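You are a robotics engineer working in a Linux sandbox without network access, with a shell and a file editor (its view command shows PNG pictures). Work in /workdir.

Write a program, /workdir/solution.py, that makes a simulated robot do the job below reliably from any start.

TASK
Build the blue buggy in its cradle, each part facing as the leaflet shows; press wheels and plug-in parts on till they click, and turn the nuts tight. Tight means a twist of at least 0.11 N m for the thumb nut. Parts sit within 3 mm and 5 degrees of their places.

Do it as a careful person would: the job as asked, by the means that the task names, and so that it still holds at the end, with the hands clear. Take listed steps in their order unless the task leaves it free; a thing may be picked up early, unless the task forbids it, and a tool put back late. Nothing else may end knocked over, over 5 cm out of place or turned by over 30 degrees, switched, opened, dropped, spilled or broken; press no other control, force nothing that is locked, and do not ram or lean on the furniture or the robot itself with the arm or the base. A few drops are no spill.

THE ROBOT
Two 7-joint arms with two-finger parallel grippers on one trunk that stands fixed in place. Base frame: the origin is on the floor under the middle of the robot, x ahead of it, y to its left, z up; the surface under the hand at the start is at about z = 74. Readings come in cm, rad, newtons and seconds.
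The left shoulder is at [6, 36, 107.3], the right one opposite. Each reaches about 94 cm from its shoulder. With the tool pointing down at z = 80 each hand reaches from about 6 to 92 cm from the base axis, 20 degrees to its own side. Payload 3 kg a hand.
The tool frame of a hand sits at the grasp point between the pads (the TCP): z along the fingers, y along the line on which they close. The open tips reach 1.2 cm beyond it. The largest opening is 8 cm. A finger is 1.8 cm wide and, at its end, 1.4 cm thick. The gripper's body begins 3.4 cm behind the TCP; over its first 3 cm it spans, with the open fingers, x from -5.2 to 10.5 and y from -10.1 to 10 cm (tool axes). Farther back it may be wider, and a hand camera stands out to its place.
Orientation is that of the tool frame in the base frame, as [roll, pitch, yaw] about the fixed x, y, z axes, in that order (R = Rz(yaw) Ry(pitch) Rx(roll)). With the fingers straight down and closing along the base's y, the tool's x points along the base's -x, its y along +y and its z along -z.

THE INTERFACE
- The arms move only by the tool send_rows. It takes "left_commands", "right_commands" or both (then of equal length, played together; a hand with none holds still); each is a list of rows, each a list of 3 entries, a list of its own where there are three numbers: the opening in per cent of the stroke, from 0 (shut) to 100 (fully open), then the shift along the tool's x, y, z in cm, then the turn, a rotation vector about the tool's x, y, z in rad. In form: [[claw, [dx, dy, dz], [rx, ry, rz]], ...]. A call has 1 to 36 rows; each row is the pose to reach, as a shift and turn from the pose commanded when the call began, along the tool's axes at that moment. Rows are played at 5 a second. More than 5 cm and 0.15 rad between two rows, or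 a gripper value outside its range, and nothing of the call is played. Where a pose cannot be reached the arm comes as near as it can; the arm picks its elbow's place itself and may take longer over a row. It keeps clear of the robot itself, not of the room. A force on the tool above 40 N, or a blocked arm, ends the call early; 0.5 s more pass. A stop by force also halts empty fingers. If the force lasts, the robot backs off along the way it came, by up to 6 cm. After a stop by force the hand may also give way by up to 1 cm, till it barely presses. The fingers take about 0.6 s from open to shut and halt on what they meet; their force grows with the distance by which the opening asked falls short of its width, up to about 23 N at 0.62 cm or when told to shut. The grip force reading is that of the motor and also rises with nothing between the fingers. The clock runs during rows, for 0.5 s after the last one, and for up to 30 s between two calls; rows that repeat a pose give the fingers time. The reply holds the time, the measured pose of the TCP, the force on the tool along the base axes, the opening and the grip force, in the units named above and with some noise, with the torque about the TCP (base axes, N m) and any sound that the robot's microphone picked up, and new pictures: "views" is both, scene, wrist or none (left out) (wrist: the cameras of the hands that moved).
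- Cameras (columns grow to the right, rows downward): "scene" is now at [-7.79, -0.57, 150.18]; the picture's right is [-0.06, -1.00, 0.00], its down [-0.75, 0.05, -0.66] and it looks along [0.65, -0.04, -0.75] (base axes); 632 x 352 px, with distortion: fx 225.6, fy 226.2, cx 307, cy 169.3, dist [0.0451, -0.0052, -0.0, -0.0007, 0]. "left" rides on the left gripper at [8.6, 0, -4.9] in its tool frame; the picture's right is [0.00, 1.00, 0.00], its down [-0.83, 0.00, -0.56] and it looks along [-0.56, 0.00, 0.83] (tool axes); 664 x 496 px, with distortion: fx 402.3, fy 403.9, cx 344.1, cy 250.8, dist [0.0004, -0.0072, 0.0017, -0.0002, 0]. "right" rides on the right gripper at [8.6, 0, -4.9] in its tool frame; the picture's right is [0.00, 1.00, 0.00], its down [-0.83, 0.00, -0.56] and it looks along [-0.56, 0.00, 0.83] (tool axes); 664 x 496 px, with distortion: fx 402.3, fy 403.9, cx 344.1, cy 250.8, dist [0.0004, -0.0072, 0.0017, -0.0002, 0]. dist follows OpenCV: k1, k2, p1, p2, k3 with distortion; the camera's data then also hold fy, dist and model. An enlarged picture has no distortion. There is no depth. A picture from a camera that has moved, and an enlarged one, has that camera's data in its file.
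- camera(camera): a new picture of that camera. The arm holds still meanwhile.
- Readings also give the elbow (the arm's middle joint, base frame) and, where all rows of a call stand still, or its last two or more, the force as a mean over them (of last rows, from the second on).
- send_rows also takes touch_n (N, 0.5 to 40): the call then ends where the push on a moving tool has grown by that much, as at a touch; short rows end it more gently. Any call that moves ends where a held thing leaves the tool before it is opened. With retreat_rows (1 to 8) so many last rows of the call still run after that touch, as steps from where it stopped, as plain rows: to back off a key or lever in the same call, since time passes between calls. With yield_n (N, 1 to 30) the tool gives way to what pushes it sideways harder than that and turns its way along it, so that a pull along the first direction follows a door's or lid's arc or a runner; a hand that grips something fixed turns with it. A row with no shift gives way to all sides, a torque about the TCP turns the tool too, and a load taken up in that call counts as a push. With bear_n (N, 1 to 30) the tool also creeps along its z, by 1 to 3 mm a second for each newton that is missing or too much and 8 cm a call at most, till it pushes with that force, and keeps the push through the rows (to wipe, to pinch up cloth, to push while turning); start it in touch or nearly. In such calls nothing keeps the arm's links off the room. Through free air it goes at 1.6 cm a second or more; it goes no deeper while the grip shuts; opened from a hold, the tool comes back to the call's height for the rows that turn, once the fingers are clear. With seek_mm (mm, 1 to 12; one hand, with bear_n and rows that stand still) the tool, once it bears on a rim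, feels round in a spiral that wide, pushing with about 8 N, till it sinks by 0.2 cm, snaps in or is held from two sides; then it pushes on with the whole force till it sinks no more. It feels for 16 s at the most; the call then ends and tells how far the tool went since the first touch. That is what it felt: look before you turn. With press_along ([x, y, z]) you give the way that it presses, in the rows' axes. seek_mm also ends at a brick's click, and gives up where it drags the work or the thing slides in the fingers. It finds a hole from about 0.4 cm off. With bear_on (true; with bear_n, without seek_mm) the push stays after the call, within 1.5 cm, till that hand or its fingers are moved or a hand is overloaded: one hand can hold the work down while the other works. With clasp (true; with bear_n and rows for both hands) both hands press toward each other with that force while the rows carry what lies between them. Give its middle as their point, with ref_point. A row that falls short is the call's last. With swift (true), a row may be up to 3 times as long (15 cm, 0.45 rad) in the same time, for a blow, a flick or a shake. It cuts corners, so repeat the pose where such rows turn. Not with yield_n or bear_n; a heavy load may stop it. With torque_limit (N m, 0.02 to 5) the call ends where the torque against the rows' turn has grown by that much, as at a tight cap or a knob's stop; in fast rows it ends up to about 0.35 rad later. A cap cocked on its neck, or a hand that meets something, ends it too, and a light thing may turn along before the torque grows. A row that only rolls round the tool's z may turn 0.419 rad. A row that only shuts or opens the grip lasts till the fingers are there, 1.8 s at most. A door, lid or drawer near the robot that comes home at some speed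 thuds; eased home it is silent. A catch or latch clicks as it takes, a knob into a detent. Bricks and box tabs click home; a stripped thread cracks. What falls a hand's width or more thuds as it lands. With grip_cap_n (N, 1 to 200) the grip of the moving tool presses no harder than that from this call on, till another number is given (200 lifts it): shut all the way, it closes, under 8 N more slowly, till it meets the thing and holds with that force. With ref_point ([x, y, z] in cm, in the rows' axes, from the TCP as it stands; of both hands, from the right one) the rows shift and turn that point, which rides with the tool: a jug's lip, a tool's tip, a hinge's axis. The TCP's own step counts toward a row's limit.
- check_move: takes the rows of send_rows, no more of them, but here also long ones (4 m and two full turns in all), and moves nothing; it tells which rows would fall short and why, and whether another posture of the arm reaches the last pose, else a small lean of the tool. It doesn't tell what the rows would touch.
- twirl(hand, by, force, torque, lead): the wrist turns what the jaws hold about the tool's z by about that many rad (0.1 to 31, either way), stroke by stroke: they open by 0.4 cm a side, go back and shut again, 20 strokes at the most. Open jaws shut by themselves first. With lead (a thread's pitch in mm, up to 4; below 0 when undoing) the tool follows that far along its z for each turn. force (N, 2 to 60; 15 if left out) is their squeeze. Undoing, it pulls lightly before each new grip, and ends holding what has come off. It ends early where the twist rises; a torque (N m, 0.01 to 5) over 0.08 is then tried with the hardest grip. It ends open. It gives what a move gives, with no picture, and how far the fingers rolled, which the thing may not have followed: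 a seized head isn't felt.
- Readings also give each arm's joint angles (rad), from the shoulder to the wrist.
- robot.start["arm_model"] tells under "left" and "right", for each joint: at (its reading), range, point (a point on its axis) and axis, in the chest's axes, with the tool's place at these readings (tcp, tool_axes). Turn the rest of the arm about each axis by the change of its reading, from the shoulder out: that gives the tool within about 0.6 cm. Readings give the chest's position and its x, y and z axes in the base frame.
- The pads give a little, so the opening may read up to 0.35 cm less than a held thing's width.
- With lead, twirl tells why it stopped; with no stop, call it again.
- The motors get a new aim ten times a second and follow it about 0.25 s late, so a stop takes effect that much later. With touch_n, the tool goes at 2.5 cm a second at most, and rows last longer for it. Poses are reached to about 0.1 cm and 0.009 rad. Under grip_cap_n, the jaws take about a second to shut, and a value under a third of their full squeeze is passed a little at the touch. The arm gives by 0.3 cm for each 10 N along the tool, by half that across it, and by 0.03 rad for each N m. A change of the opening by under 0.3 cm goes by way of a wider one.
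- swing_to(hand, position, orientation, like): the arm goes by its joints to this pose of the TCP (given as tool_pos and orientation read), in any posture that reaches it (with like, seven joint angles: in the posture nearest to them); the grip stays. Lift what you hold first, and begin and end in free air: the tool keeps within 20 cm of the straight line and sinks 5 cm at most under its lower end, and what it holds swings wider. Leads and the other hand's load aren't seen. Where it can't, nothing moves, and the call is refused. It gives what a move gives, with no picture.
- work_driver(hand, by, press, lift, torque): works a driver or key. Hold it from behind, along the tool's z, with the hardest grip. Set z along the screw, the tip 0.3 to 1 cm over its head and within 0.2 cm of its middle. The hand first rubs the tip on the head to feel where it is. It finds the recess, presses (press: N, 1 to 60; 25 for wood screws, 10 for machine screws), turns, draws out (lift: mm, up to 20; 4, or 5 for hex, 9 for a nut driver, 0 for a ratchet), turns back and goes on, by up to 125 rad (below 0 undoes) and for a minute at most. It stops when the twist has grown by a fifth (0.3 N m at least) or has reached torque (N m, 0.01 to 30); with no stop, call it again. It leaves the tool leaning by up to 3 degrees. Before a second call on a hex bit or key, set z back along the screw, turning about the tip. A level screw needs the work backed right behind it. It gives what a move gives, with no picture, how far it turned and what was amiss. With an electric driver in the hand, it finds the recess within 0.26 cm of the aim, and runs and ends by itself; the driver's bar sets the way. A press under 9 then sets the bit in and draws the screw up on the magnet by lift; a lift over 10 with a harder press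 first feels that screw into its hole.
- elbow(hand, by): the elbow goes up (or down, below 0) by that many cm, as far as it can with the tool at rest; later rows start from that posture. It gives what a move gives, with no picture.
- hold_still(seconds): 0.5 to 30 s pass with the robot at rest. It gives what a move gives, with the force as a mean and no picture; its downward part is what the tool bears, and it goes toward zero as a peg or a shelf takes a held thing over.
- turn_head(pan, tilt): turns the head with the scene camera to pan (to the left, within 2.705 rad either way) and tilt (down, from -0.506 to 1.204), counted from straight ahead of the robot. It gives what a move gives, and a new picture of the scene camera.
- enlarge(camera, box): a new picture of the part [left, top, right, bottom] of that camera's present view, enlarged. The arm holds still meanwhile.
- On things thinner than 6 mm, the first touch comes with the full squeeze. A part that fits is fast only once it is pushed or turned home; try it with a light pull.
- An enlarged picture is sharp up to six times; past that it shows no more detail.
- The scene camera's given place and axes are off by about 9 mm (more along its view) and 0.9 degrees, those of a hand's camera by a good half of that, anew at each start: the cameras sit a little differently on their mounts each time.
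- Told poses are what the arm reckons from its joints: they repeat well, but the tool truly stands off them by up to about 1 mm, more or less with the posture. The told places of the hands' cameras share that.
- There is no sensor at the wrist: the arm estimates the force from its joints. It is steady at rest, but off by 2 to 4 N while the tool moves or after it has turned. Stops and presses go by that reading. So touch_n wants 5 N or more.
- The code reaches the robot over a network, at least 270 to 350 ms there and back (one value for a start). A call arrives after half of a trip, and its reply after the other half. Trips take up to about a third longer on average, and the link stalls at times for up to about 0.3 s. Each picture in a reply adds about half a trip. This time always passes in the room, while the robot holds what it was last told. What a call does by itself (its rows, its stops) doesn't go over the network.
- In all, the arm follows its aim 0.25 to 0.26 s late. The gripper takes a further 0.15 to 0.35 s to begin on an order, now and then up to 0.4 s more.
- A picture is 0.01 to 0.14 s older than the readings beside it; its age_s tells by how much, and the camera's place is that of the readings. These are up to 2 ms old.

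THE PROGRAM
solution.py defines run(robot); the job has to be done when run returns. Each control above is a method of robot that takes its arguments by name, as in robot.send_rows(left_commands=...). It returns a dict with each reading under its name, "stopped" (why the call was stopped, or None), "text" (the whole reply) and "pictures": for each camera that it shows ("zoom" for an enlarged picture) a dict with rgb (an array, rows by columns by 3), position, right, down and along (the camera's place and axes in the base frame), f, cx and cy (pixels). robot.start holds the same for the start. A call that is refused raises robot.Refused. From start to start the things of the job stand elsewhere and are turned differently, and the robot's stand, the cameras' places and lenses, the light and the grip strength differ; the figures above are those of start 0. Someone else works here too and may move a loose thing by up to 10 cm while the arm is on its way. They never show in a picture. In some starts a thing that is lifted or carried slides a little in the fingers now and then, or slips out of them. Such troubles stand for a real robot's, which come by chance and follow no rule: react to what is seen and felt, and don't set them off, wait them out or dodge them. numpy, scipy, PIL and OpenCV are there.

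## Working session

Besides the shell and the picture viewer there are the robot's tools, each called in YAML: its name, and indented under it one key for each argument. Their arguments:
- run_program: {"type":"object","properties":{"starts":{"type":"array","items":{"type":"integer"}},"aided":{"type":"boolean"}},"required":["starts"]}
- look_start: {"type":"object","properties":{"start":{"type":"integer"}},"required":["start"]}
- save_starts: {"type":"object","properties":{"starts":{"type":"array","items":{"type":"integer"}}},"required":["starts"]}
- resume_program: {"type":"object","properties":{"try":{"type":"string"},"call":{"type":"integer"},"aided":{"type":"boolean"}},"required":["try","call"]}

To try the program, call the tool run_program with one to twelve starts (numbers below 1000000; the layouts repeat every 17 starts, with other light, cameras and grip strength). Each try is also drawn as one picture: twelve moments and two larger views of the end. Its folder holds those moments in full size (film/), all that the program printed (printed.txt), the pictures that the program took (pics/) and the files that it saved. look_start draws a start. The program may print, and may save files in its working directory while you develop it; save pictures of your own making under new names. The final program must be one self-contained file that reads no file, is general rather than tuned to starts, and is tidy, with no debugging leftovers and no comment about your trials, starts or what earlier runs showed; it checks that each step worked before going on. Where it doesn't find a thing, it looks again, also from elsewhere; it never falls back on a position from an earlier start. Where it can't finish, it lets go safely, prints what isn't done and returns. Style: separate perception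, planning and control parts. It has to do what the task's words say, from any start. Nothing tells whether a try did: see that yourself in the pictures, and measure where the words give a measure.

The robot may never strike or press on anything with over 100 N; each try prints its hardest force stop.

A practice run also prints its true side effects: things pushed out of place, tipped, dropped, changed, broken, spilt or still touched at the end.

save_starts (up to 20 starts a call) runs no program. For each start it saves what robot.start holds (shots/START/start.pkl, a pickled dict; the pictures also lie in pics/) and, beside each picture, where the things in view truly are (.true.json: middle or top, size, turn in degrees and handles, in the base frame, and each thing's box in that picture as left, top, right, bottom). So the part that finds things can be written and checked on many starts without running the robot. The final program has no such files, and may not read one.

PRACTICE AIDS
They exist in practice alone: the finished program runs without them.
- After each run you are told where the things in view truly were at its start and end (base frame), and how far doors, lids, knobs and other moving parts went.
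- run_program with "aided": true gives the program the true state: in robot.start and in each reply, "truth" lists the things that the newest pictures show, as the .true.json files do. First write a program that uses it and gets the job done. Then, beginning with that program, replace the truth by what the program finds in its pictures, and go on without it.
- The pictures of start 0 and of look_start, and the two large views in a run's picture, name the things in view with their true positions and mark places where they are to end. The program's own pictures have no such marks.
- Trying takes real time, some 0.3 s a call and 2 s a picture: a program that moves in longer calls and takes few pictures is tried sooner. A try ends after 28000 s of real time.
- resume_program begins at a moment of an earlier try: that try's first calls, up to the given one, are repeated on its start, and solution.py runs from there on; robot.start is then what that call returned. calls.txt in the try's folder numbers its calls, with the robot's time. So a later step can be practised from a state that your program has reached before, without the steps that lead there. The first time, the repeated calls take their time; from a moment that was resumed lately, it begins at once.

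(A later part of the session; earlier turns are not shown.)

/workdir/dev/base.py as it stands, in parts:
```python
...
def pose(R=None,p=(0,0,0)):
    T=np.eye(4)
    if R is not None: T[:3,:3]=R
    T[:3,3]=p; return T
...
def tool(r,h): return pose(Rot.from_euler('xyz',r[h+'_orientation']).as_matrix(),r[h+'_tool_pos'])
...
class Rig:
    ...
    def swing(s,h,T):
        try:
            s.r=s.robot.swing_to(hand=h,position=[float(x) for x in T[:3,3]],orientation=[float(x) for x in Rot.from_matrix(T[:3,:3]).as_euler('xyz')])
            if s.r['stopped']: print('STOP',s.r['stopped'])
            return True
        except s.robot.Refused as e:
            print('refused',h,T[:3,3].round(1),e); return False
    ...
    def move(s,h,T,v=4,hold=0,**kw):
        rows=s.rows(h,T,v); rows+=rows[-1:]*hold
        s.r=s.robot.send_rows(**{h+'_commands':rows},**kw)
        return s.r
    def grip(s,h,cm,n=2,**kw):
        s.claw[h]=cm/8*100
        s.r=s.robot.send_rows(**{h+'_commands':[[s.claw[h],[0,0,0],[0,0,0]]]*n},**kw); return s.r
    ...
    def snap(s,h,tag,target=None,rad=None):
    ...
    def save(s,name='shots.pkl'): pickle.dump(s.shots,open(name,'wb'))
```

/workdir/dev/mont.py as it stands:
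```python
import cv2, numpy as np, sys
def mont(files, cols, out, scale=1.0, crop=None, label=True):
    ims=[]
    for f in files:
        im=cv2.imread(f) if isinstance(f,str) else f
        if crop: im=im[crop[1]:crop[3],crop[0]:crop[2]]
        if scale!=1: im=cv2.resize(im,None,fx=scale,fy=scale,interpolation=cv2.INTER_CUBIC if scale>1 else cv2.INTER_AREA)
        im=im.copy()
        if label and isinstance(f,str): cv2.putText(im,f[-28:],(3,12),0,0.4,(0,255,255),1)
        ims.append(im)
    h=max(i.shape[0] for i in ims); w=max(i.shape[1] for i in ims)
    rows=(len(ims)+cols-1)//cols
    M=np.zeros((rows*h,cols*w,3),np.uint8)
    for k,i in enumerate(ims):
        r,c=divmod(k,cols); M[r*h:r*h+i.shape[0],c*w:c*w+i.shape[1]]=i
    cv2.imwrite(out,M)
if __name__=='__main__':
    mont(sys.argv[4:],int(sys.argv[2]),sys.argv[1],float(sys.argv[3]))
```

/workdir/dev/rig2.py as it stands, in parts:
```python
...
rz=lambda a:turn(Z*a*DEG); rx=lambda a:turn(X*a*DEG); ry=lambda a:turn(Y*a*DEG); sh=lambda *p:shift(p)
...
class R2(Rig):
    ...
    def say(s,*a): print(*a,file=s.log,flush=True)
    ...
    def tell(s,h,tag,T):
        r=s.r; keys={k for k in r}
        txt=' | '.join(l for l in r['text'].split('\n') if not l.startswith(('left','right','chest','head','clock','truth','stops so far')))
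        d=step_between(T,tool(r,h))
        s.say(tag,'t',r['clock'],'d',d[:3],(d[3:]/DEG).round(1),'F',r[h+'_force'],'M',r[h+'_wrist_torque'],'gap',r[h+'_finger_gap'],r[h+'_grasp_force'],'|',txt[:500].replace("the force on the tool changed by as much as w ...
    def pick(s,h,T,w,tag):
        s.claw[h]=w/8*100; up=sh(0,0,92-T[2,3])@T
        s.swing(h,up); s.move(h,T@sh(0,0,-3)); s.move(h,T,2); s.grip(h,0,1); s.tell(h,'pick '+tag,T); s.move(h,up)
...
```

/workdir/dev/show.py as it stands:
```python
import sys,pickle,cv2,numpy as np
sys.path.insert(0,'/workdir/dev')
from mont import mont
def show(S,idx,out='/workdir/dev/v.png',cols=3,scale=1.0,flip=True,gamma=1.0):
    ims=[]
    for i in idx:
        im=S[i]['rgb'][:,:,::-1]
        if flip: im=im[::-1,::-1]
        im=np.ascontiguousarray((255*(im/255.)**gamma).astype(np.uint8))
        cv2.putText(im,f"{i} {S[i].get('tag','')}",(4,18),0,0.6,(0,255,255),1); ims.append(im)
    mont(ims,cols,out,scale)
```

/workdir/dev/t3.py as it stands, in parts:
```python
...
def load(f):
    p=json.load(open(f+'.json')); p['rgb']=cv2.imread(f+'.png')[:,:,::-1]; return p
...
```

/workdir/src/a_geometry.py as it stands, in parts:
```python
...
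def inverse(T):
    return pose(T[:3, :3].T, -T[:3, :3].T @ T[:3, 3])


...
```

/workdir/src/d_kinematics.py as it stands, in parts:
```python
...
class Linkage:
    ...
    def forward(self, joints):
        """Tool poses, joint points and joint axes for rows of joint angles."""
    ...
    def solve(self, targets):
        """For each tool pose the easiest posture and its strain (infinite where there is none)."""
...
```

```bash
cd /workdir; D=$(ls -td runs/*/ | head -1); cat ${D}log.txt | tr -s ' ' | sed 's/ M \[[^]]*\]//; s/\] \[[^]]*\] F/] F/' | cut -c1-180; python3 -c "
import sys,pickle; sys.path.insert(0,'dev')
from show import show
S=pickle.load(open('${D}shots.pkl','rb'))
show(S,range(len(S)),cols=5,scale=0.55)"
```

```text
[('drive motor', [57.3, 5.2, 79.5], 8.0), ('drive motor', [57.3, -3.1, 79.5], 178.0), ('buggy battery', [45.0, 6.1, 77.4], 163.0), ('deck spacer', [63.8, 4.6, 80.3], 144.0), ('deck
pick wheel t 164.0 d [ 0.03 0.05 -0.02] F [0.2, 0.8, 1.9] gap 5.6 39.7 | 
(array([[0.32, 0.64, 0. , 2.1 , 1.66, 1.05, 0.44]]), array([0.42])) [0.061, 0.208, -0.037, 2.222, -0.077, 0.724, 1.66]
over wheel t 170.8 d [ 0.07 -1.44 -0.03] F [1.3, 1.8, 2.7] gap 5.6 39.8 | 
push t 172.6 d [ 0.02 -0.98 -0.01] F [0.9, 1.7, 2.5] gap 5.6 40.2 | 
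push t 174.0 d [ 0. -0.82 0. ] F [0.2, 1.3, 2.2] gap 5.6 40.1 | 
push t 175.4 d [ 0. -0.67 0.01] F [0.5, 1.2, 2.6] gap 5.6 40.3 | 
push t 176.8 d [-0.02 -0.5 0.01] F [-0.1, 0.3, 2.7] gap 5.6 39.8 | 
push t 178.2 d [-0.03 -0.38 -0.02] F [0.1, 0.8, 2.8] gap 5.6 39.8 | 
push t 179.6 d [-0.02 -0.25 0.02] F [0.3, 0.7, 3.4] gap 5.6 39.7 | 
push t 181.0 d [-0.06 -0.04 -0.01] F [0.5, 0.6, 3.0] gap 5.6 39.8 | 
push t 182.4 d [0. 0.03 0.01] F [0.2, -1.2, 2.8] gap 5.6 40.1 | 
push t 183.8 d [-0.01 0.11 0. ] F [-1.3, -2.7, 5.8] gap 5.6 39.9 | heard: snap
push t 185.2 d [-0.01 0.13 0. ] F [-1.8, -5.1, 6.4] gap 5.6 40.0 | 
push t 186.6 d [-0.01 0.13 0. ] F [-2.5, -7.0, 6.9] gap 5.6 40.4 | 
push t 188.0 d [-0.01 0.14 0. ] F [-3.0, -10.4, 7.4] gap 5.6 39.2 | 
pick computer t 205.2 d [-0.04 -0.01 -0.01] F [-1.8, -0.7, -4.6] gap 4.12 39.6 | 
{'name': 'upper deck', 'centre': [58.0, 1.1, 82.2], 'size': [9.6, 14.0, 3.2], 'yaw': -90.0, 'tilt': 0, 'foot_top_z': [80.6, 83.8]}
over computer t 216.1 d [ 0. -0.05 1.2 ] F [-0.4, 0.9, -0.1] gap 4.12 39.7 | 
push t 217.9 d [ 0. -0.06 0.84] F [-0.4, 1.0, 0.5] gap 4.12 39.8 | 
push t 219.3 d [ 0.02 -0.07 0.67] F [-0.1, 0.4, 0.8] gap 4.12 39.6 | 
push t 220.7 d [ 0.03 -0.05 0.53] F [0.2, 0.6, 0.8] gap 4.12 39.2 | 
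push t 222.1 d [ 0.02 -0.04 0.41] F [0.6, 0.6, 0.5] gap 4.12 40.0 | 
push t 223.5 d [ 0. -0.03 0.24] F [0.7, 0.9, -0.3] gap 4.12 39.7 | 
push t 224.9 d [ 0.02 -0.01 0.21] F [0.3, 0.8, 2.5] gap 4.12 39.7 | 
push t 226.3 d [ 0.06 -0.02 0.11] F [-1.4, 0.2, 5.7] gap 4.12 39.5 | heard: snap
push t 227.7 d [ 0.05 -0.03 0.11] F [0.1, 0.5, 6.5] gap 4.12 39.9 | 
push t 229.1 d [ 0.07 -0.01 0.11] F [-3.5, -1.2, 11.2] gap 4.12 39.9 | 
push t 230.5 d [ 0.07 -0.01 0.11] F [-2.1, -1.1, 12.5] gap 4.12 40.4 | 
push t 231.9 d [ 0.07 -0.01 0.1 ] F [-3.8, -2.1, 16.7] gap 4.12 39.7 | 
pick driver t 246.7 d [-0.02 0. 0.02] F [-1.2, -1.5, -5.4] gap 3.28 39.6 | 
{'name': 'upper deck', 'centre': [58.1, 1.1, 82.2], 'size': [9.6, 14.0, 3.2], 'yaw': -90.0, 'tilt': 0, 'foot_top_z': [80.6, 83.8]}
over driver t 256.7 d [0.01 0. 1.18] F [-0.7, 0.8, -1.1] gap 3.28 40.3 | 
push t 258.7 d [0. 0. 0.82] F [-0.5, 0.3, -1.3] gap 3.28 40.2 | 
push t 260.1 d [0.02 0. 0.64] F [-0.7, 0.3, -0.9] gap 3.28 39.9 | 
push t 261.5 d [0.01 0. 0.49] F [-0.7, 0.3, -0.6] gap 3.28 40.0 | 
push t 262.9 d [ 0. -0.01 0.36] F [-1.1, 0.8, -0.3] gap 3.28 39.7 | 
push t 264.3 d [0.01 0.02 0.26] F [-1.1, 1.3, 0.8] gap 3.28 40.3 | 
push t 265.6 d [ 0. -0.01 0.16] F [-1.5, 0.8, 3.0] gap 3.28 40.5 | 
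push t 267.0 d [0. 0. 0.15] F [-2.5, -0.2, 6.4] gap 3.28 40.2 | 
push t 268.4 d [0.01 0. 0.15] F [-3.3, -0.7, 8.5] gap 3.28 40.0 | 
push t 269.9 d [0.01 0.01 0.15] F [-4.2, -0.9, 10.5] gap 3.28 39.4 | 
push t 271.3 d [0.02 0.02 0.14] F [-5.6, -1.8, 14.4] gap 3.28 39.8 | 
push t 272.7 d [0.02 0.02 0.14] F [-6.4, -2.5, 16.4] gap 3.28 39.6 | 
pick sensor t 287.6 d [-0.06 0.04 -0.05] F [-3.2, -1.3, -3.8] gap 4.32 40.2 | 
{'name': 'upper deck', 'centre': [58.1, 1.1, 82.2], 'size': [9.6, 14.0, 3.2], 'yaw': -90.0, 'tilt': 0, 'foot_top_z': [80.6, 83.8]}
over sensor t 296.9 d [-0.05 0.07 1.2 ] F [-1.2, 0.2, 0.3] gap 4.32 40.1 | 
push t 298.7 d [-0.03 0.08 0.81] F [-1.2, 1.3, -0.1] gap 4.32 40.5 | 
push t 300.1 d [-0.01 0.08 0.66] F [-1.3, 1.1, 0.3] gap 4.32 39.4 | 
push t 301.4 d [0.01 0.1 0.62] F [-0.7, 1.4, 2.8] gap 4.32 39.9 | 
push t 302.8 d [-0. -0.02 0.3 ] F [0.3, 0.6, -0.1] gap 4.32 39.5 | 
push t 304.3 d [0.01 0.08 0.2 ] F [0.0, 0.0, -0.5] gap 4.32 40.0 | 
push t 305.7 d [0.03 0.08 0.07] F [0.0, -0.3, -0.4] gap 4.32 40.6 | 
push t 307.1 d [ 0.04 0.05 -0.01] F [-0.1, -0.3, 0.5] gap 4.32 40.0 | heard: snap
push t 308.5 d [ 0.05 0.05 -0.05] F [-0.8, -1.4, 4.2] gap 4.32 40.0 | 
push t 309.9 d [ 0.03 0.05 -0.05] F [0.9, -1.6, 5.7] gap 4.32 40.4 | 
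push t 311.3 d [ 0.05 0.05 -0.06] F [-0.4, -2.8, 9.8] gap 4.32 40.5 | 
push t 312.7 d [ 0.05 0.06 -0.06] F [-1.1, -3.3, 11.7] gap 4.32 39.7 | 
push t 314.1 d [ 0.06 0.04 -0.07] F [-2.6, -4.5, 15.7] gap 4.32 39.7 | 
```

View /workdir/dev/v.png

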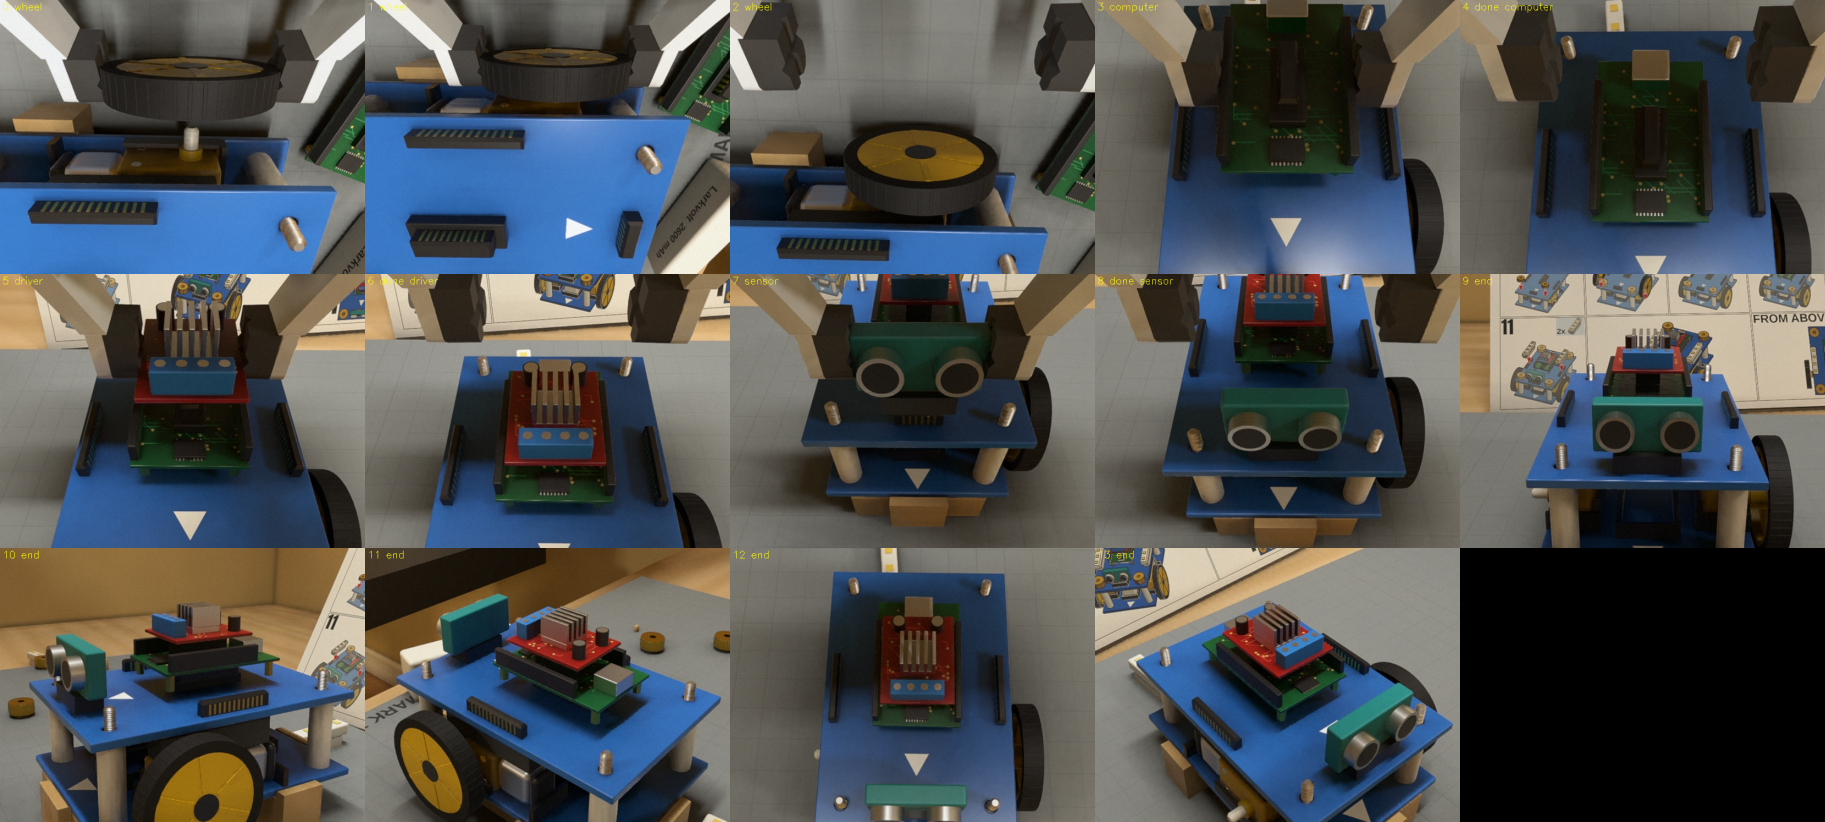

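```bash
cd /workdir
cat > dev/data.py <<'EOF'
import glob,pickle
def survey(k):
    f=sorted(glob.glob(f'/workdir/runs/00[567]_start{k}/shots.pkl'))[-1]
    return pickle.load(open(f,'rb'))
def start(k): return pickle.load(open(f'/workdir/shots/{k}/start.pkl','rb'))
EOF
python3 -c "
import sys; sys.path.insert(0,'dev')
from show import show; from data import *
S=[]
for k in range(1,17):
    s=survey(k)[0 if k%2 else 6]; s['tag']='start %d'%k; S.append(s)
show(S,range(16),cols=4,scale=0.7)"
```

```text
(no output)
```

View /workdir/dev/v.png

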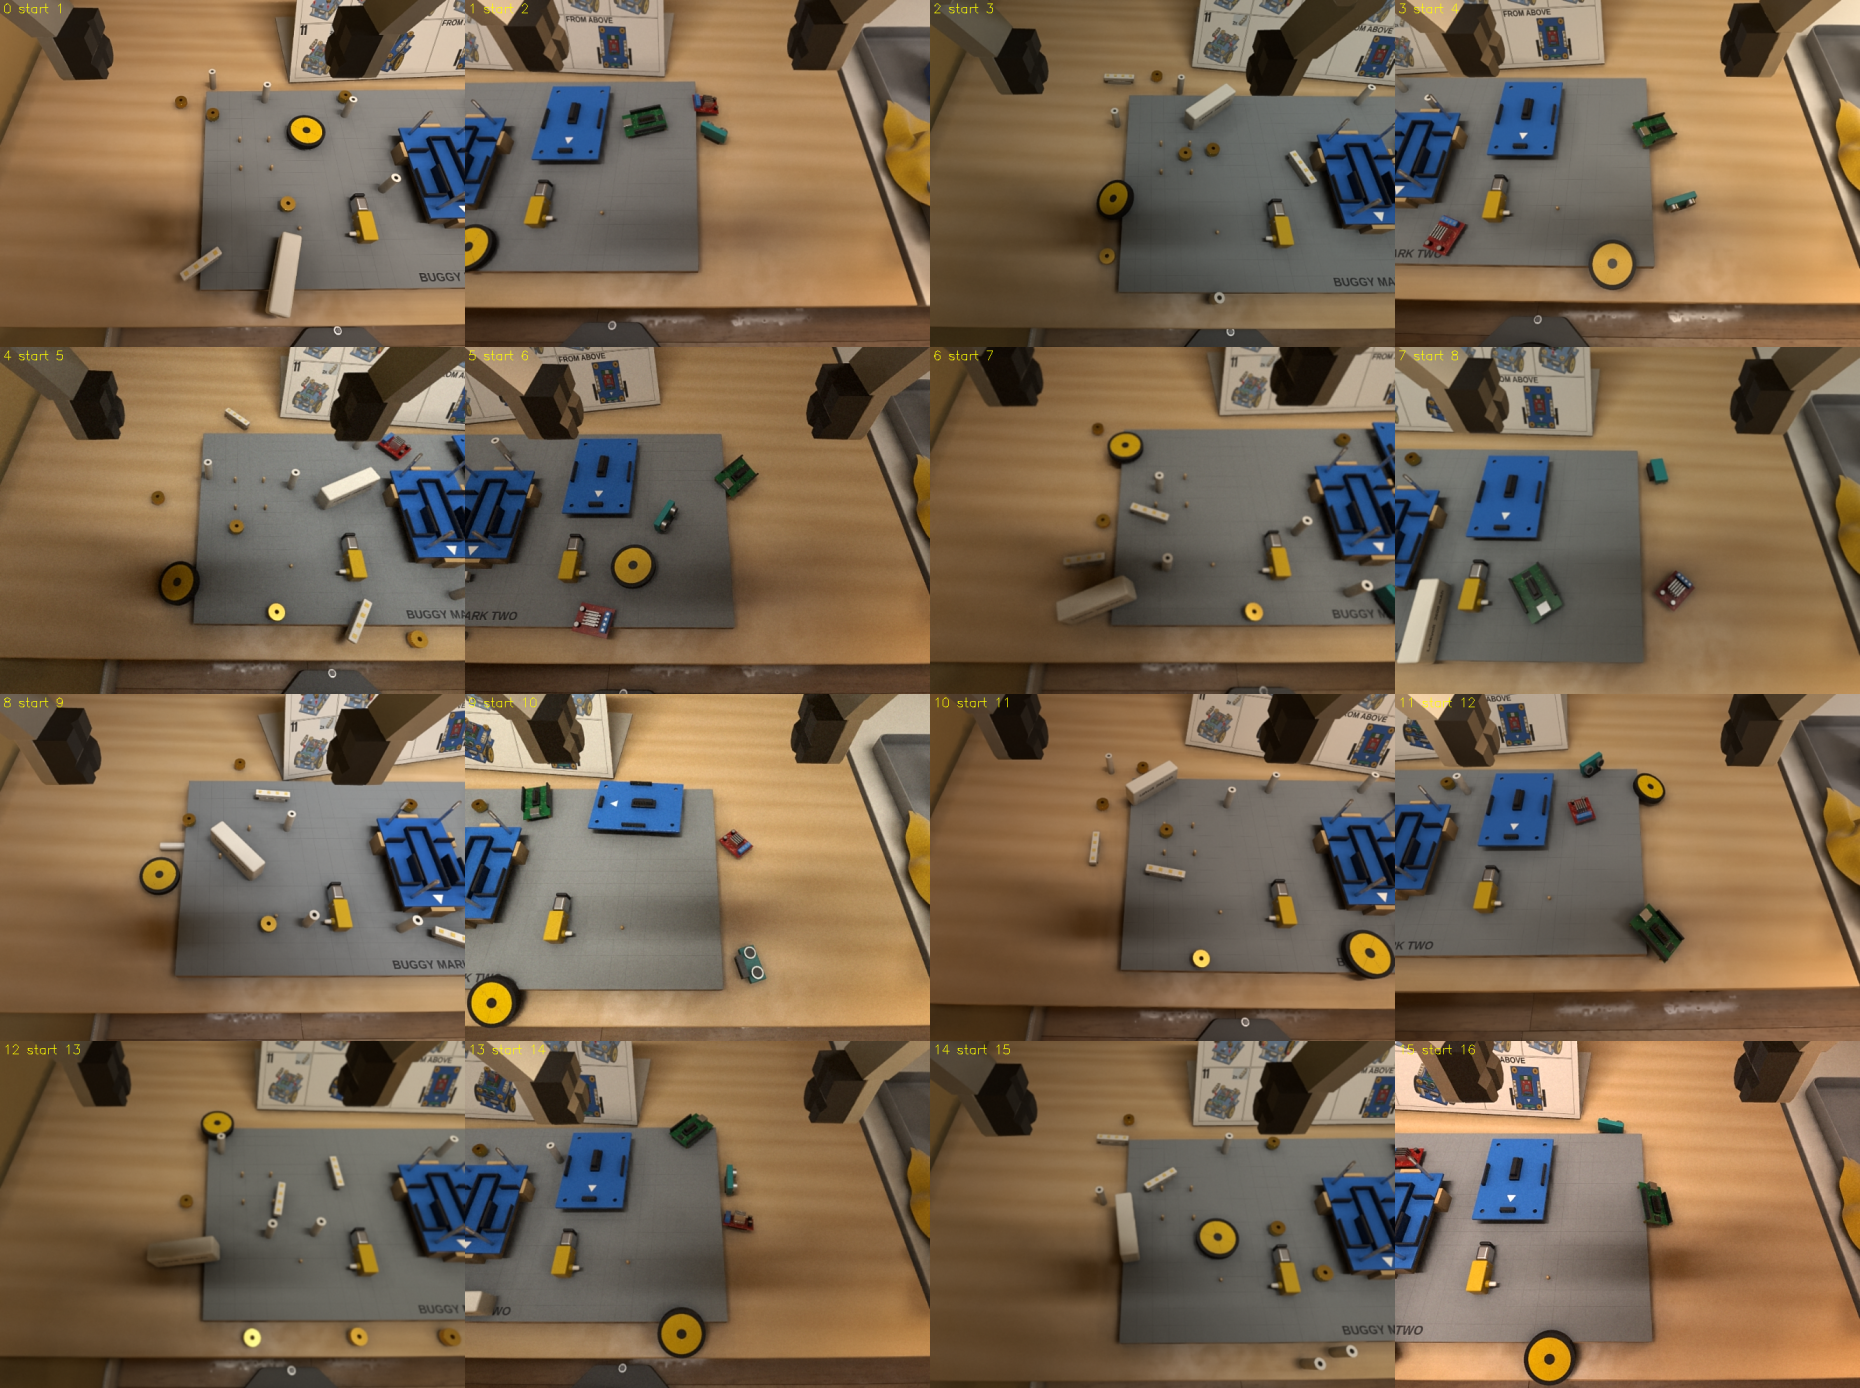

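```bash
cd /workdir && cat > solution.py <<'EOF'
exec(open('/workdir/dev/exp9.py').read())
def run(robot):
    g=R2(robot); G=sh(0,0,1.9)@down
    g.pick('left',sh(53.4,19.86,75.8)@rz(65-45)@G,3.4,'nut')
    A=sh(48,0,102)@rx(-90)@rz(-45)@down; g.swing('left',A); N=tool(g.r,'left')@inverse(G)
    B=N@sh(0,0,-0.3)@rz(90); g.say(g.L['left'].solve(A),g.L['right'].solve(B),g.L['right'].solve(B@rz(180)))
    if g.L['right'].solve(B@rz(180))[1]<g.L['right'].solve(B)[1]: B=B@rz(180)
    g.claw['right']=3/8*100; g.swing('right',B@sh(0,0,-8))
    for d in (4,2.5,1.5,0.7,0): g.move('right',B@sh(0,0,-d),1); g.tell('right','near %g'%d,B); g.snap('right','near')
    g.grip('right',0,2); g.tell('right','grip',B); g.tell('left','grip',A); g.snap('left','both'); g.grip('left',3,1); g.move('left',A@sh(0,0,-8)); g.tell('right','alone',B); g.snap('right','alone'); g.snap('left','alone')
    g.save()
EOF
```

```text
(no output)
```

run_program:
  starts: [0]
  aided: true

```text
start 0: the program crashed; ended at 9 s after 6 calls; force stops 0; side effects: rv nut0 is still touched; picture: runs/014_start0/film.png
truly, at the start (base frame, cm): drive motor middle [51.6, 14.4, 76.9], turned 5.0 degrees; drive motor middle [51.6, -12.3, 76.9], turned 175.0 degrees; buggy battery middle [45.0, 6.1, 77.4], turned 163.0 degrees; deck spacer middle [62.5, 34.9, 77.7], turned 143.0 degrees; deck spacer middle [68.9, -6.2, 77.7], turned 107.0 degrees; deck spacer middle [41.5, 28.0, 75.9], turned 170.0 degrees; deck spacer middle [44.4, 25.8, 77.7], turned -173.0 degrees; upper deck middle [65.0, -14.0, 77.4], turned -90.0 degrees; drive wheel middle [78.9, 33.1, 74.7], turned 90.0 degrees; drive wheel middle [60.5, -35.0, 75.3], turned -146.0 degrees; thumb nut middle [53.4, 19.8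, 76.4], turned 65.0 degrees; thumb nut middle [59.0, 33.5, 76.4], turned 174.0 degrees; thumb nut middle [58.1, 24.1, 76.4], turned -110.0 degrees; thumb nut middle [45.7, 17.4, 76.4], turned -11.0 degrees; computer board middle [46.3, -4.5, 76.8], turned 160.0 degrees; driver board middle [45.8, -22.9, 76.9], turned 83.0 degrees
truly, at the end (base frame, cm): drive motor middle [51.6, 14.4, 76.9], turned 5.0 degrees; drive motor middle [51.6, -12.3, 76.9], turned 175.0 degrees; buggy battery middle [45.0, 6.1, 77.4], turned 163.0 degrees; deck spacer middle [62.5, 34.9, 77.7], turned 143.0 degrees; deck spacer middle [68.9, -6.2, 77.7], turned 107.0 degrees; deck spacer middle [41.5, 28.0, 75.9], turned 170.0 degrees; deck spacer middle [44.4, 25.8, 77.7], turned -173.0 degrees; upper deck middle [65.0, -14.0, 77.4], turned -90.0 degrees; drive wheel middle [78.9, 33.1, 74.7], turned 90.0 degrees; drive wheel middle [60.5, -35.0, 75.3], turned -146.0 degrees; thumb nut middle [53.3, 19.9, 90.7], turned 65.0 degrees; thumb nut middle [59.0, 33.5, 76.4], turned 174.0 degrees; thumb nut middle [58.1, 24.1, 76.4], turned -110.0 degrees; thumb nut middle [45.7, 17.4, 76.4], turned -11.0 degrees; computer board middle [46.3, -4.5, 76.8], turned 160.0 degrees; driver board middle [45.8, -22.9, 76.9], turned 83.0 degrees
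Traceback (most recent call last):
  File "solution.py", line 5, in run
    A=sh(48,0,102)@rx(-90)@rz(-45)@down; g.swing('left',A); N=tool(g.r,'left')@inverse(G)
                                         ~~~~~~~^^^^^^^^^^
  File "<string>", line 15, in swing
Refused: it found no way there; nothing moved
```

```bash
cd /workdir; D=$(ls -td runs/*/ | head -1); cat ${D}log.txt | tr -s ' ' | sed 's/ M \[[^]]*\]//' | cut -c1-280; python3 -c "
import sys,pickle; sys.path.insert(0,'dev')
from show import show
S=pickle.load(open('${D}shots.pkl','rb'))
show(S,range(len(S)),cols=4,scale=0.6)"
```

```text
pick nut t 6.5 d [-0.02 0.01 0.05] [ 0. 0.2 -0. ] F [-0.7, 0.0, -0.6] gap 1.89 22.8 | Traceback (most recent call last):
  File "<string>", line 4, in <module>
    S=pickle.load(open('runs/014_start0/shots.pkl','rb'))
                  ~~~~^^^^^^^^^^^^^^^^^^^^^^^^^^^^^^^^^^
FileNotFoundError: [Errno 2] No such file or directory: 'runs/014_start0/shots.pkl'
```

View /workdir/dev/v.png

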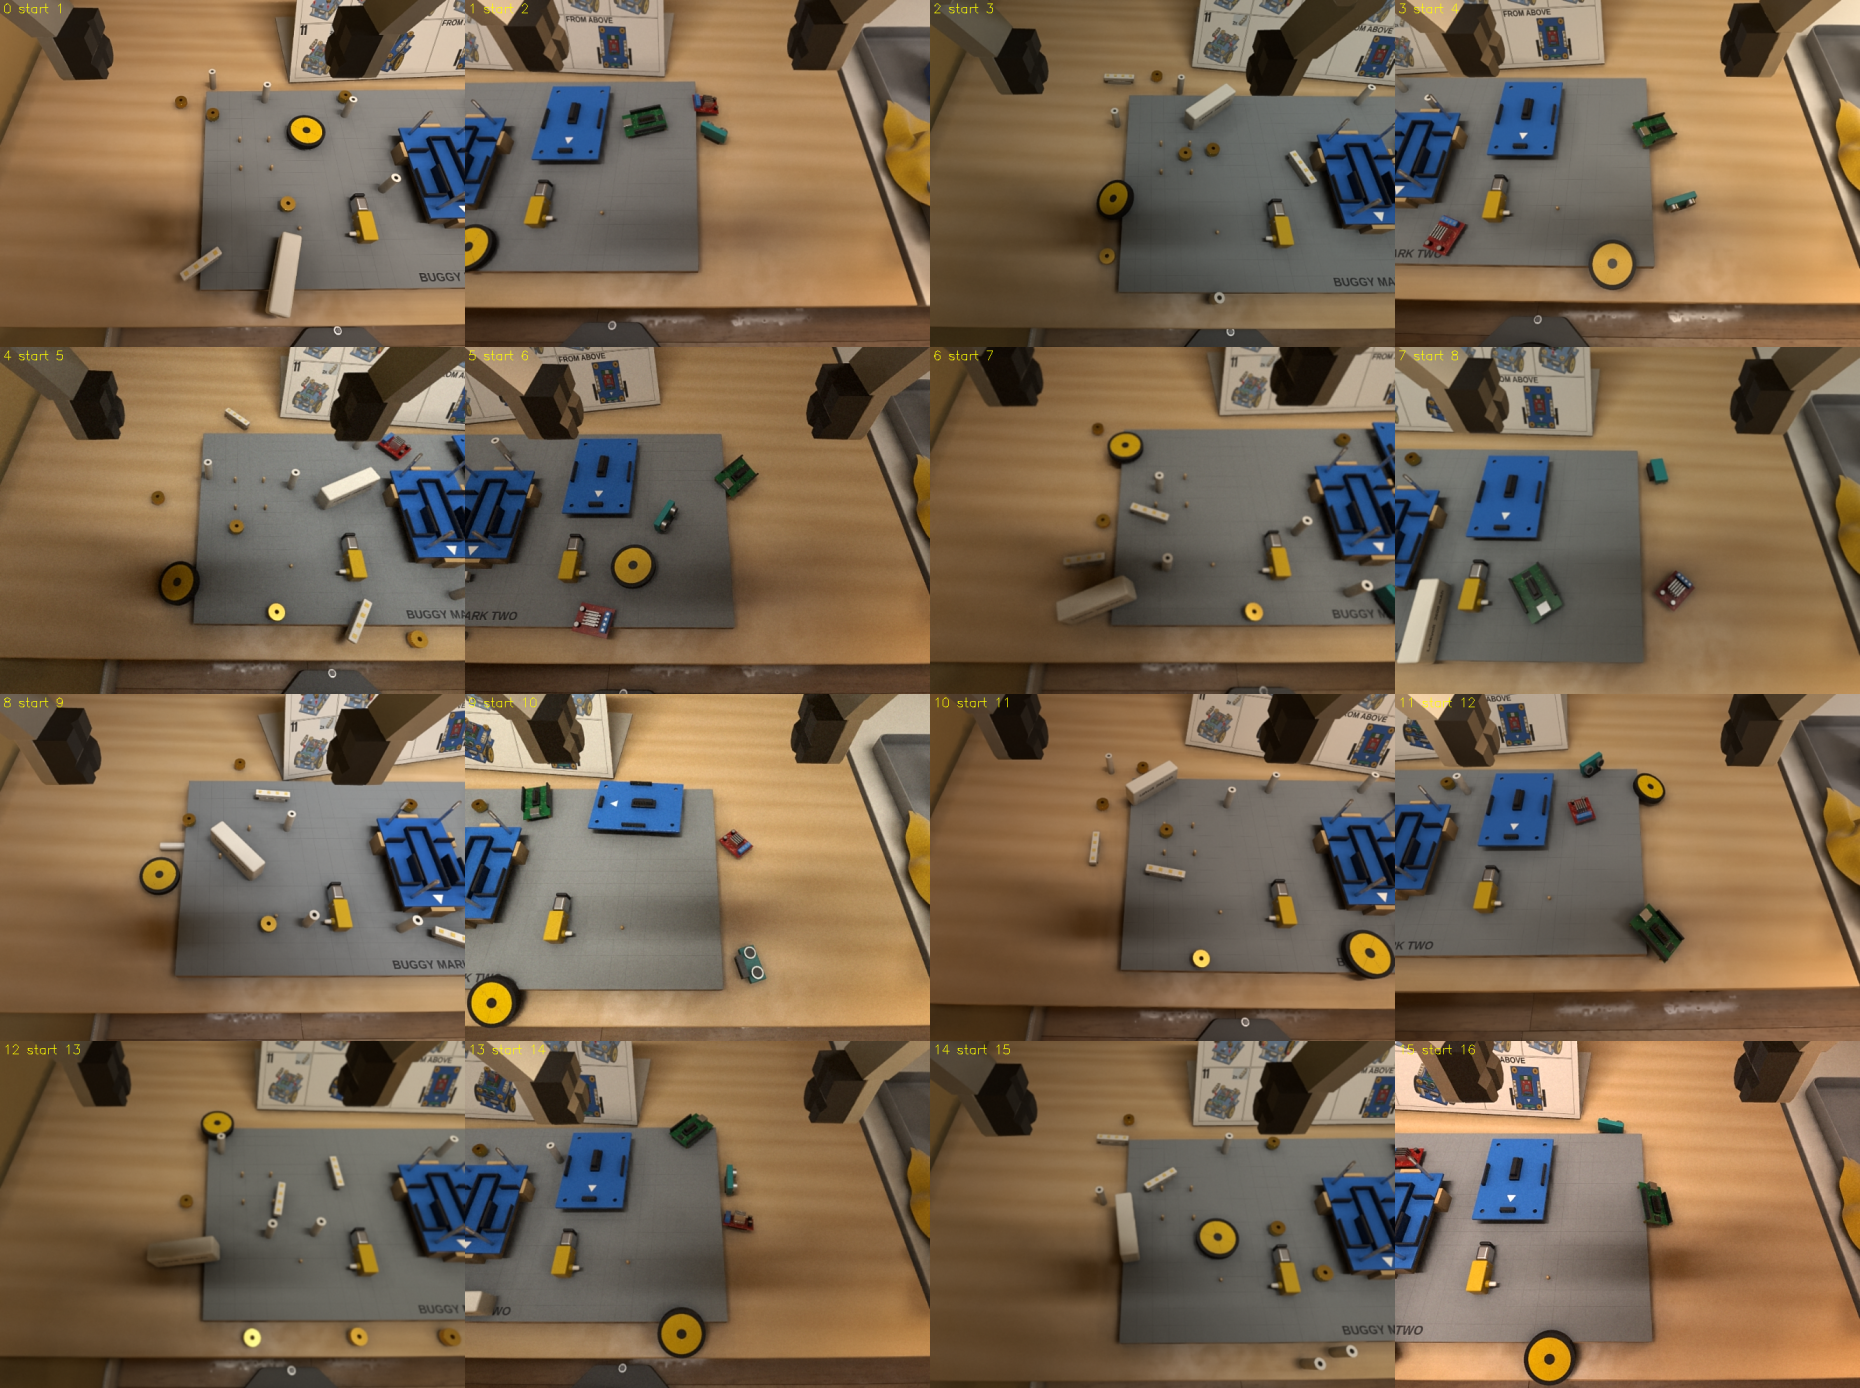

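```bash
cd /workdir && sed -i "s/    g=R2(robot); G=sh(0,0,1.9)@down/    g=R2(robot); G=sh(0,0,1.9)@down; g.swing('right',park['right']); g.say(g.L['left'].solve(sh(48,0,102)@rx(-90)@rz(-45)@down))/" solution.py
```

```text
(no output)
```

run_program:
  starts: [0]
  aided: true

```text
start 0: the program crashed; ended at 11 s after 7 calls; force stops 0; side effects: rv nut0 is still touched; picture: runs/015_start0/film.png
truly, at the start (base frame, cm): drive motor middle [51.6, 14.4, 76.9], turned 5.0 degrees; drive motor middle [51.6, -12.3, 76.9], turned 175.0 degrees; buggy battery middle [45.0, 6.1, 77.4], turned 163.0 degrees; deck spacer middle [62.5, 34.9, 77.7], turned 143.0 degrees; deck spacer middle [68.9, -6.2, 77.7], turned 107.0 degrees; deck spacer middle [41.5, 28.0, 75.9], turned 170.0 degrees; deck spacer middle [44.4, 25.8, 77.7], turned -173.0 degrees; upper deck middle [65.0, -14.0, 77.4], turned -90.0 degrees; drive wheel middle [78.9, 33.1, 74.7], turned 90.0 degrees; drive wheel middle [60.5, -35.0, 75.3], turned -146.0 degrees; thumb nut middle [53.4, 19.8, 76.4], turned 65.0 degrees; thumb nut middle [59.0, 33.5, 76.4], turned 174.0 degrees; thumb nut middle [58.1, 24.1, 76.4], turned -110.0 degrees; thumb nut middle [45.7, 17.4, 76.4], turned -11.0 degrees; computer board middle [46.3, -4.5, 76.8], turned 160.0 degrees; driver board middle [45.8, -22.9, 76.9], turned 83.0 degrees
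truly, at the end (base frame, cm): drive motor middle [51.6, 14.4, 76.9], turned 5.0 degrees; drive motor middle [51.6, -12.3, 76.9], turned 175.0 degrees; buggy battery middle [45.0, 6.1, 77.4], turned 163.0 degrees; deck spacer middle [62.5, 34.9, 77.7], turned 143.0 degrees; deck spacer middle [68.9, -6.2, 77.7], turned 107.0 degrees; deck spacer middle [41.5, 28.0, 75.9], turned 170.0 degrees; deck spacer middle [44.4, 25.8, 77.7], turned -173.0 degrees; upper deck middle [65.0, -14.0, 77.4], turned -90.0 degrees; drive wheel middle [78.9, 33.1, 74.7], turned 90.0 degrees; drive wheel middle [60.5, -35.0, 75.3], turned -146.0 degrees; thumb nut middle [53.4, 19.9, 90.7], turned 65.0 degrees; thumb nut middle [59.0, 33.5, 76.4], turned 174.0 degrees; thumb nut middle [58.1, 24.1, 76.4], turned -110.0 degrees; thumb nut middle [45.7, 17.4, 76.4], turned -11.0 degrees; computer board middle [46.3, -4.5, 76.8], turned 160.0 degrees; driver board middle [45.8, -22.9, 76.9], turned 83.0 degrees
Traceback (most recent call last):
  File "solution.py", line 5, in run
    A=sh(48,0,102)@rx(-90)@rz(-45)@down; g.swing('left',A); N=tool(g.r,'left')@inverse(G)
                                         ~~~~~~~^^^^^^^^^^
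  File "<string>", line 15, in swing
Refused: it found no way there; nothing moved
```

```bash
cd /workdir; D=$(ls -td runs/*/ | head -1); cat ${D}log.txt | tr -s ' ' | sed 's/ M \[[^]]*\]//' | cut -c1-280; python3 -c "
import sys,pickle; sys.path.insert(0,'dev')
from show import show
S=pickle.load(open('${D}shots.pkl','rb'))
show(S,range(3,len(S)),cols=3,scale=0.6)"
```

```text
(array([[ 0.39, 0.15, 0. , 2.42, 1.9 , 1.36, -1.82]]), array([0.64]))
pick nut t 8.5 d [-0.03 -0.04 -0.04] [-0.1 -0.1 -0. ] F [-0.5, -0.2, 0.7] gap 1.89 23.0 | Traceback (most recent call last):
  File "<string>", line 4, in <module>
    S=pickle.load(open('runs/015_start0/shots.pkl','rb'))
                  ~~~~^^^^^^^^^^^^^^^^^^^^^^^^^^^^^^^^^^
FileNotFoundError: [Errno 2] No such file or directory: 'runs/015_start0/shots.pkl'
```

```bash
cd /workdir && python3 - <<'EOF'
s=open('solution.py').read()
s=s.replace("A=sh(48,0,102)@rx(-90)@rz(-45)@down; g.swing('left',A);","""A=sh(48,0,102)@rx(-90)@rz(-45)@down
    L=g.L['left']; q1=L.solve(A)[0][0]; q0=np.array(g.r['left_joint angles']); g.say(q0,L.forward(np.linspace(q0,q1,6))[0][:,:3,3])
    for share in (0.9,0.7,0.5,0.3,1):
        q=q0+share*(q1-q0); T=L.forward(q[None])[0][0]
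        try: g.r=robot.swing_to(hand='left',position=T[:3,3].tolist(),orientation=Rotation.from_matrix(T[:3,:3]).as_euler('xyz').tolist(),like=q.tolist()); g.say(share,'ok',g.r['clock'],g.r['left_joint angles'])
        except robot.Refused as e: g.say(share,e)
    g.move('left',A); g.tell('left','there',A);""")
s=s.replace("g.swing('right',B@sh(0,0,-8))","""g.say('')
    try: g.swing('right',B@sh(0,0,-8))
    except robot.Refused as e: g.say(e); g.move('right',B@sh(0,0,-8))""")
open('solution.py','w').write(s)
EOF
```

```text
(no output)
```

run_program:
  starts: [0]
  aided: true

```text
start 0: the program ran to its end; ended at 42 s after 29 calls; force stops 0; side effects: rv nut0 is still touched; picture: runs/016_start0/film.png
truly, at the start (base frame, cm): drive motor middle [51.6, 14.4, 76.9], turned 5.0 degrees; drive motor middle [51.6, -12.3, 76.9], turned 175.0 degrees; buggy battery middle [45.0, 6.1, 77.4], turned 163.0 degrees; deck spacer middle [62.5, 34.9, 77.7], turned 143.0 degrees; deck spacer middle [68.9, -6.2, 77.7], turned 107.0 degrees; deck spacer middle [41.5, 28.0, 75.9], turned 170.0 degrees; deck spacer middle [44.4, 25.8, 77.7], turned -173.0 degrees; upper deck middle [65.0, -14.0, 77.4], turned -90.0 degrees; drive wheel middle [78.9, 33.1, 74.7], turned 90.0 degrees; drive wheel middle [60.5, -35.0, 75.3], turned -146.0 degrees; thumb nut middle [53.4, 19.8, 76.4], turned 65.0 degrees; thumb nut middle [59.0, 33.5, 76.4], turned 174.0 degrees; thumb nut middle [58.1, 24.1, 76.4], turned -110.0 degrees; thumb nut middle [45.7, 17.4, 76.4], turned -11.0 degrees; computer board middle [46.3, -4.5, 76.8], turned 160.0 degrees; driver board middle [45.8, -22.9, 76.9], turned 83.0 degrees
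truly, at the end (base frame, cm): drive motor middle [51.6, 14.4, 76.9], turned 5.0 degrees; drive motor middle [51.6, -12.3, 76.9], turned 175.0 degrees; buggy battery middle [45.0, 6.1, 77.4], turned 163.0 degrees; deck spacer middle [62.5, 34.9, 77.7], turned 143.0 degrees; deck spacer middle [41.5, 28.0, 75.9], turned 170.0 degrees; deck spacer middle [44.4, 25.8, 77.7], turned -173.0 degrees; drive wheel middle [78.9, 33.1, 74.7], turned 90.0 degrees; drive wheel middle [60.5, -35.0, 75.3], turned -146.0 degrees; thumb nut middle [48.0, -1.2, 102.0], turned 0.0 degrees; thumb nut middle [59.0, 33.5, 76.4], turned 174.0 degrees; thumb nut middle [58.1, 24.1, 76.4], turned -110.0 degrees; thumb nut middle [45.7, 17.4, 76.4], turned -11.0 degrees; computer board middle [46.3, -4.5, 76.8], turned 160.0 degrees; driver board middle [45.8, -22.9, 76.9], turned 83.0 degrees; range finder middle [71.9, -36.2, 75.4], turned 19.0 degrees; light bar middle [69.1, 3.1, 76.6], turned 94.0 degrees
```

```bash
cd /workdir; D=$(ls -td runs/*/ | head -1); cat ${D}log.txt | tr -s ' ' | sed 's/ M \[[^]]*\]//' | cut -c1-280; python3 -c "
import sys,pickle; sys.path.insert(0,'dev')
from show import show
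S=pickle.load(open('${D}shots.pkl','rb'))
show(S,range(3,len(S)),cols=3,scale=0.6)"
```

```text
(array([[ 0.39, 0.15, 0. , 2.42, 1.9 , 1.36, -1.82]]), array([0.64]))
pick nut t 8.5 d [-0.01 -0.05 -0.09] [-0.2 0.2 0.1] F [-0.3, -0.9, 0.8] gap 1.89 23.0 | 
[0.33 0.09 0. 2.39 0.01 0.66 0.66] [[ 53.33 19.9 92.02]
 [ 49.24 17.26 90.63]
 [ 45.93 12.85 90.91]
 [ 44.37 7.63 93.1 ]
 [ 45.09 2.91 97.01]
 [ 48. 0. 102. ]]
0.9 ok 14.9 [0.286, 0.14, 0.098, 2.421, 1.709, 1.279, -1.573]
0.7 ok 16.6 [0.298, 0.129, 0.073, 2.416, 1.332, 1.145, -1.077]
0.5 ok 18.3 [0.321, 0.119, 0.038, 2.409, 0.951, 1.005, -0.576]
0.3 ok 20.0 [0.353, 0.11, -0.009, 2.398, 0.576, 0.874, -0.089]
1 ok 23.4 [0.394, 0.145, -0.007, 2.424, 1.904, 1.368, -1.822]
there t 24.5 d [ 0.06 0.03 -0.02] [-0.1 -0.1 0. ] F [-1.2, -2.2, -1.2] gap 1.89 23.0 | 
(array([[ 0.39, 0.15, 0. , 2.42, 1.9 , 1.36, -1.82]]), array([0.64])) (array([[ 0.34, 0.13, 0. , 2.45, 1.86, 1.39, -3.39]]), array([1.25])) (array([[ 0.34, 0.13, 0. , 2.45, 1.86, 1.39, -0.25]]), array([0.52]))

near 4 t 29.4 d [-0.03 -4.05 -0.02] [-0.1 -0. 0.1] F [-2.5, 0.9, 4.8] gap 2.98 0.1 | 
near 2.5 t 31.2 d [ 0.02 -2.49 -0.02] [-0.1 -0. 0.1] F [-4.4, 0.3, 5.0] gap 2.98 0.0 | 
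near 1.5 t 32.7 d [-0. -1.51 0.06] [-0.1 -0. 0.1] F [-2.8, -0.6, 2.6] gap 2.98 0.1 | 
near 0.7 t 34.2 d [ 0.01 -0.64 -0.01] [-0. 0. 0.] F [-3.6, 2.7, 4.5] gap 2.98 0.2 | 
near 0 t 35.7 d [-0.01 -0.02 0.01] [ 0.3 -0.1 -0.3] F [-4.1, 1.0, 4.1] gap 2.98 0.2 | 
grip t 37.9 d [-0.02 -0.02 -0. ] [ 0.4 0. -0.4] F [-4.2, 0.9, 4.4] gap 1.89 22.9 | 
grip t 37.9 d [ 0.04 0.03 -0.02] [-0.1 -0.1 -0.1] F [-0.1, -2.4, -1.1] gap 1.89 23.1 | 
alone t 41.0 d [-0.02 -0.04 -0. ] [ 0.4 0. -0.4] F [-3.4, 1.5, 4.6] gap 1.89 23.0 | 
```

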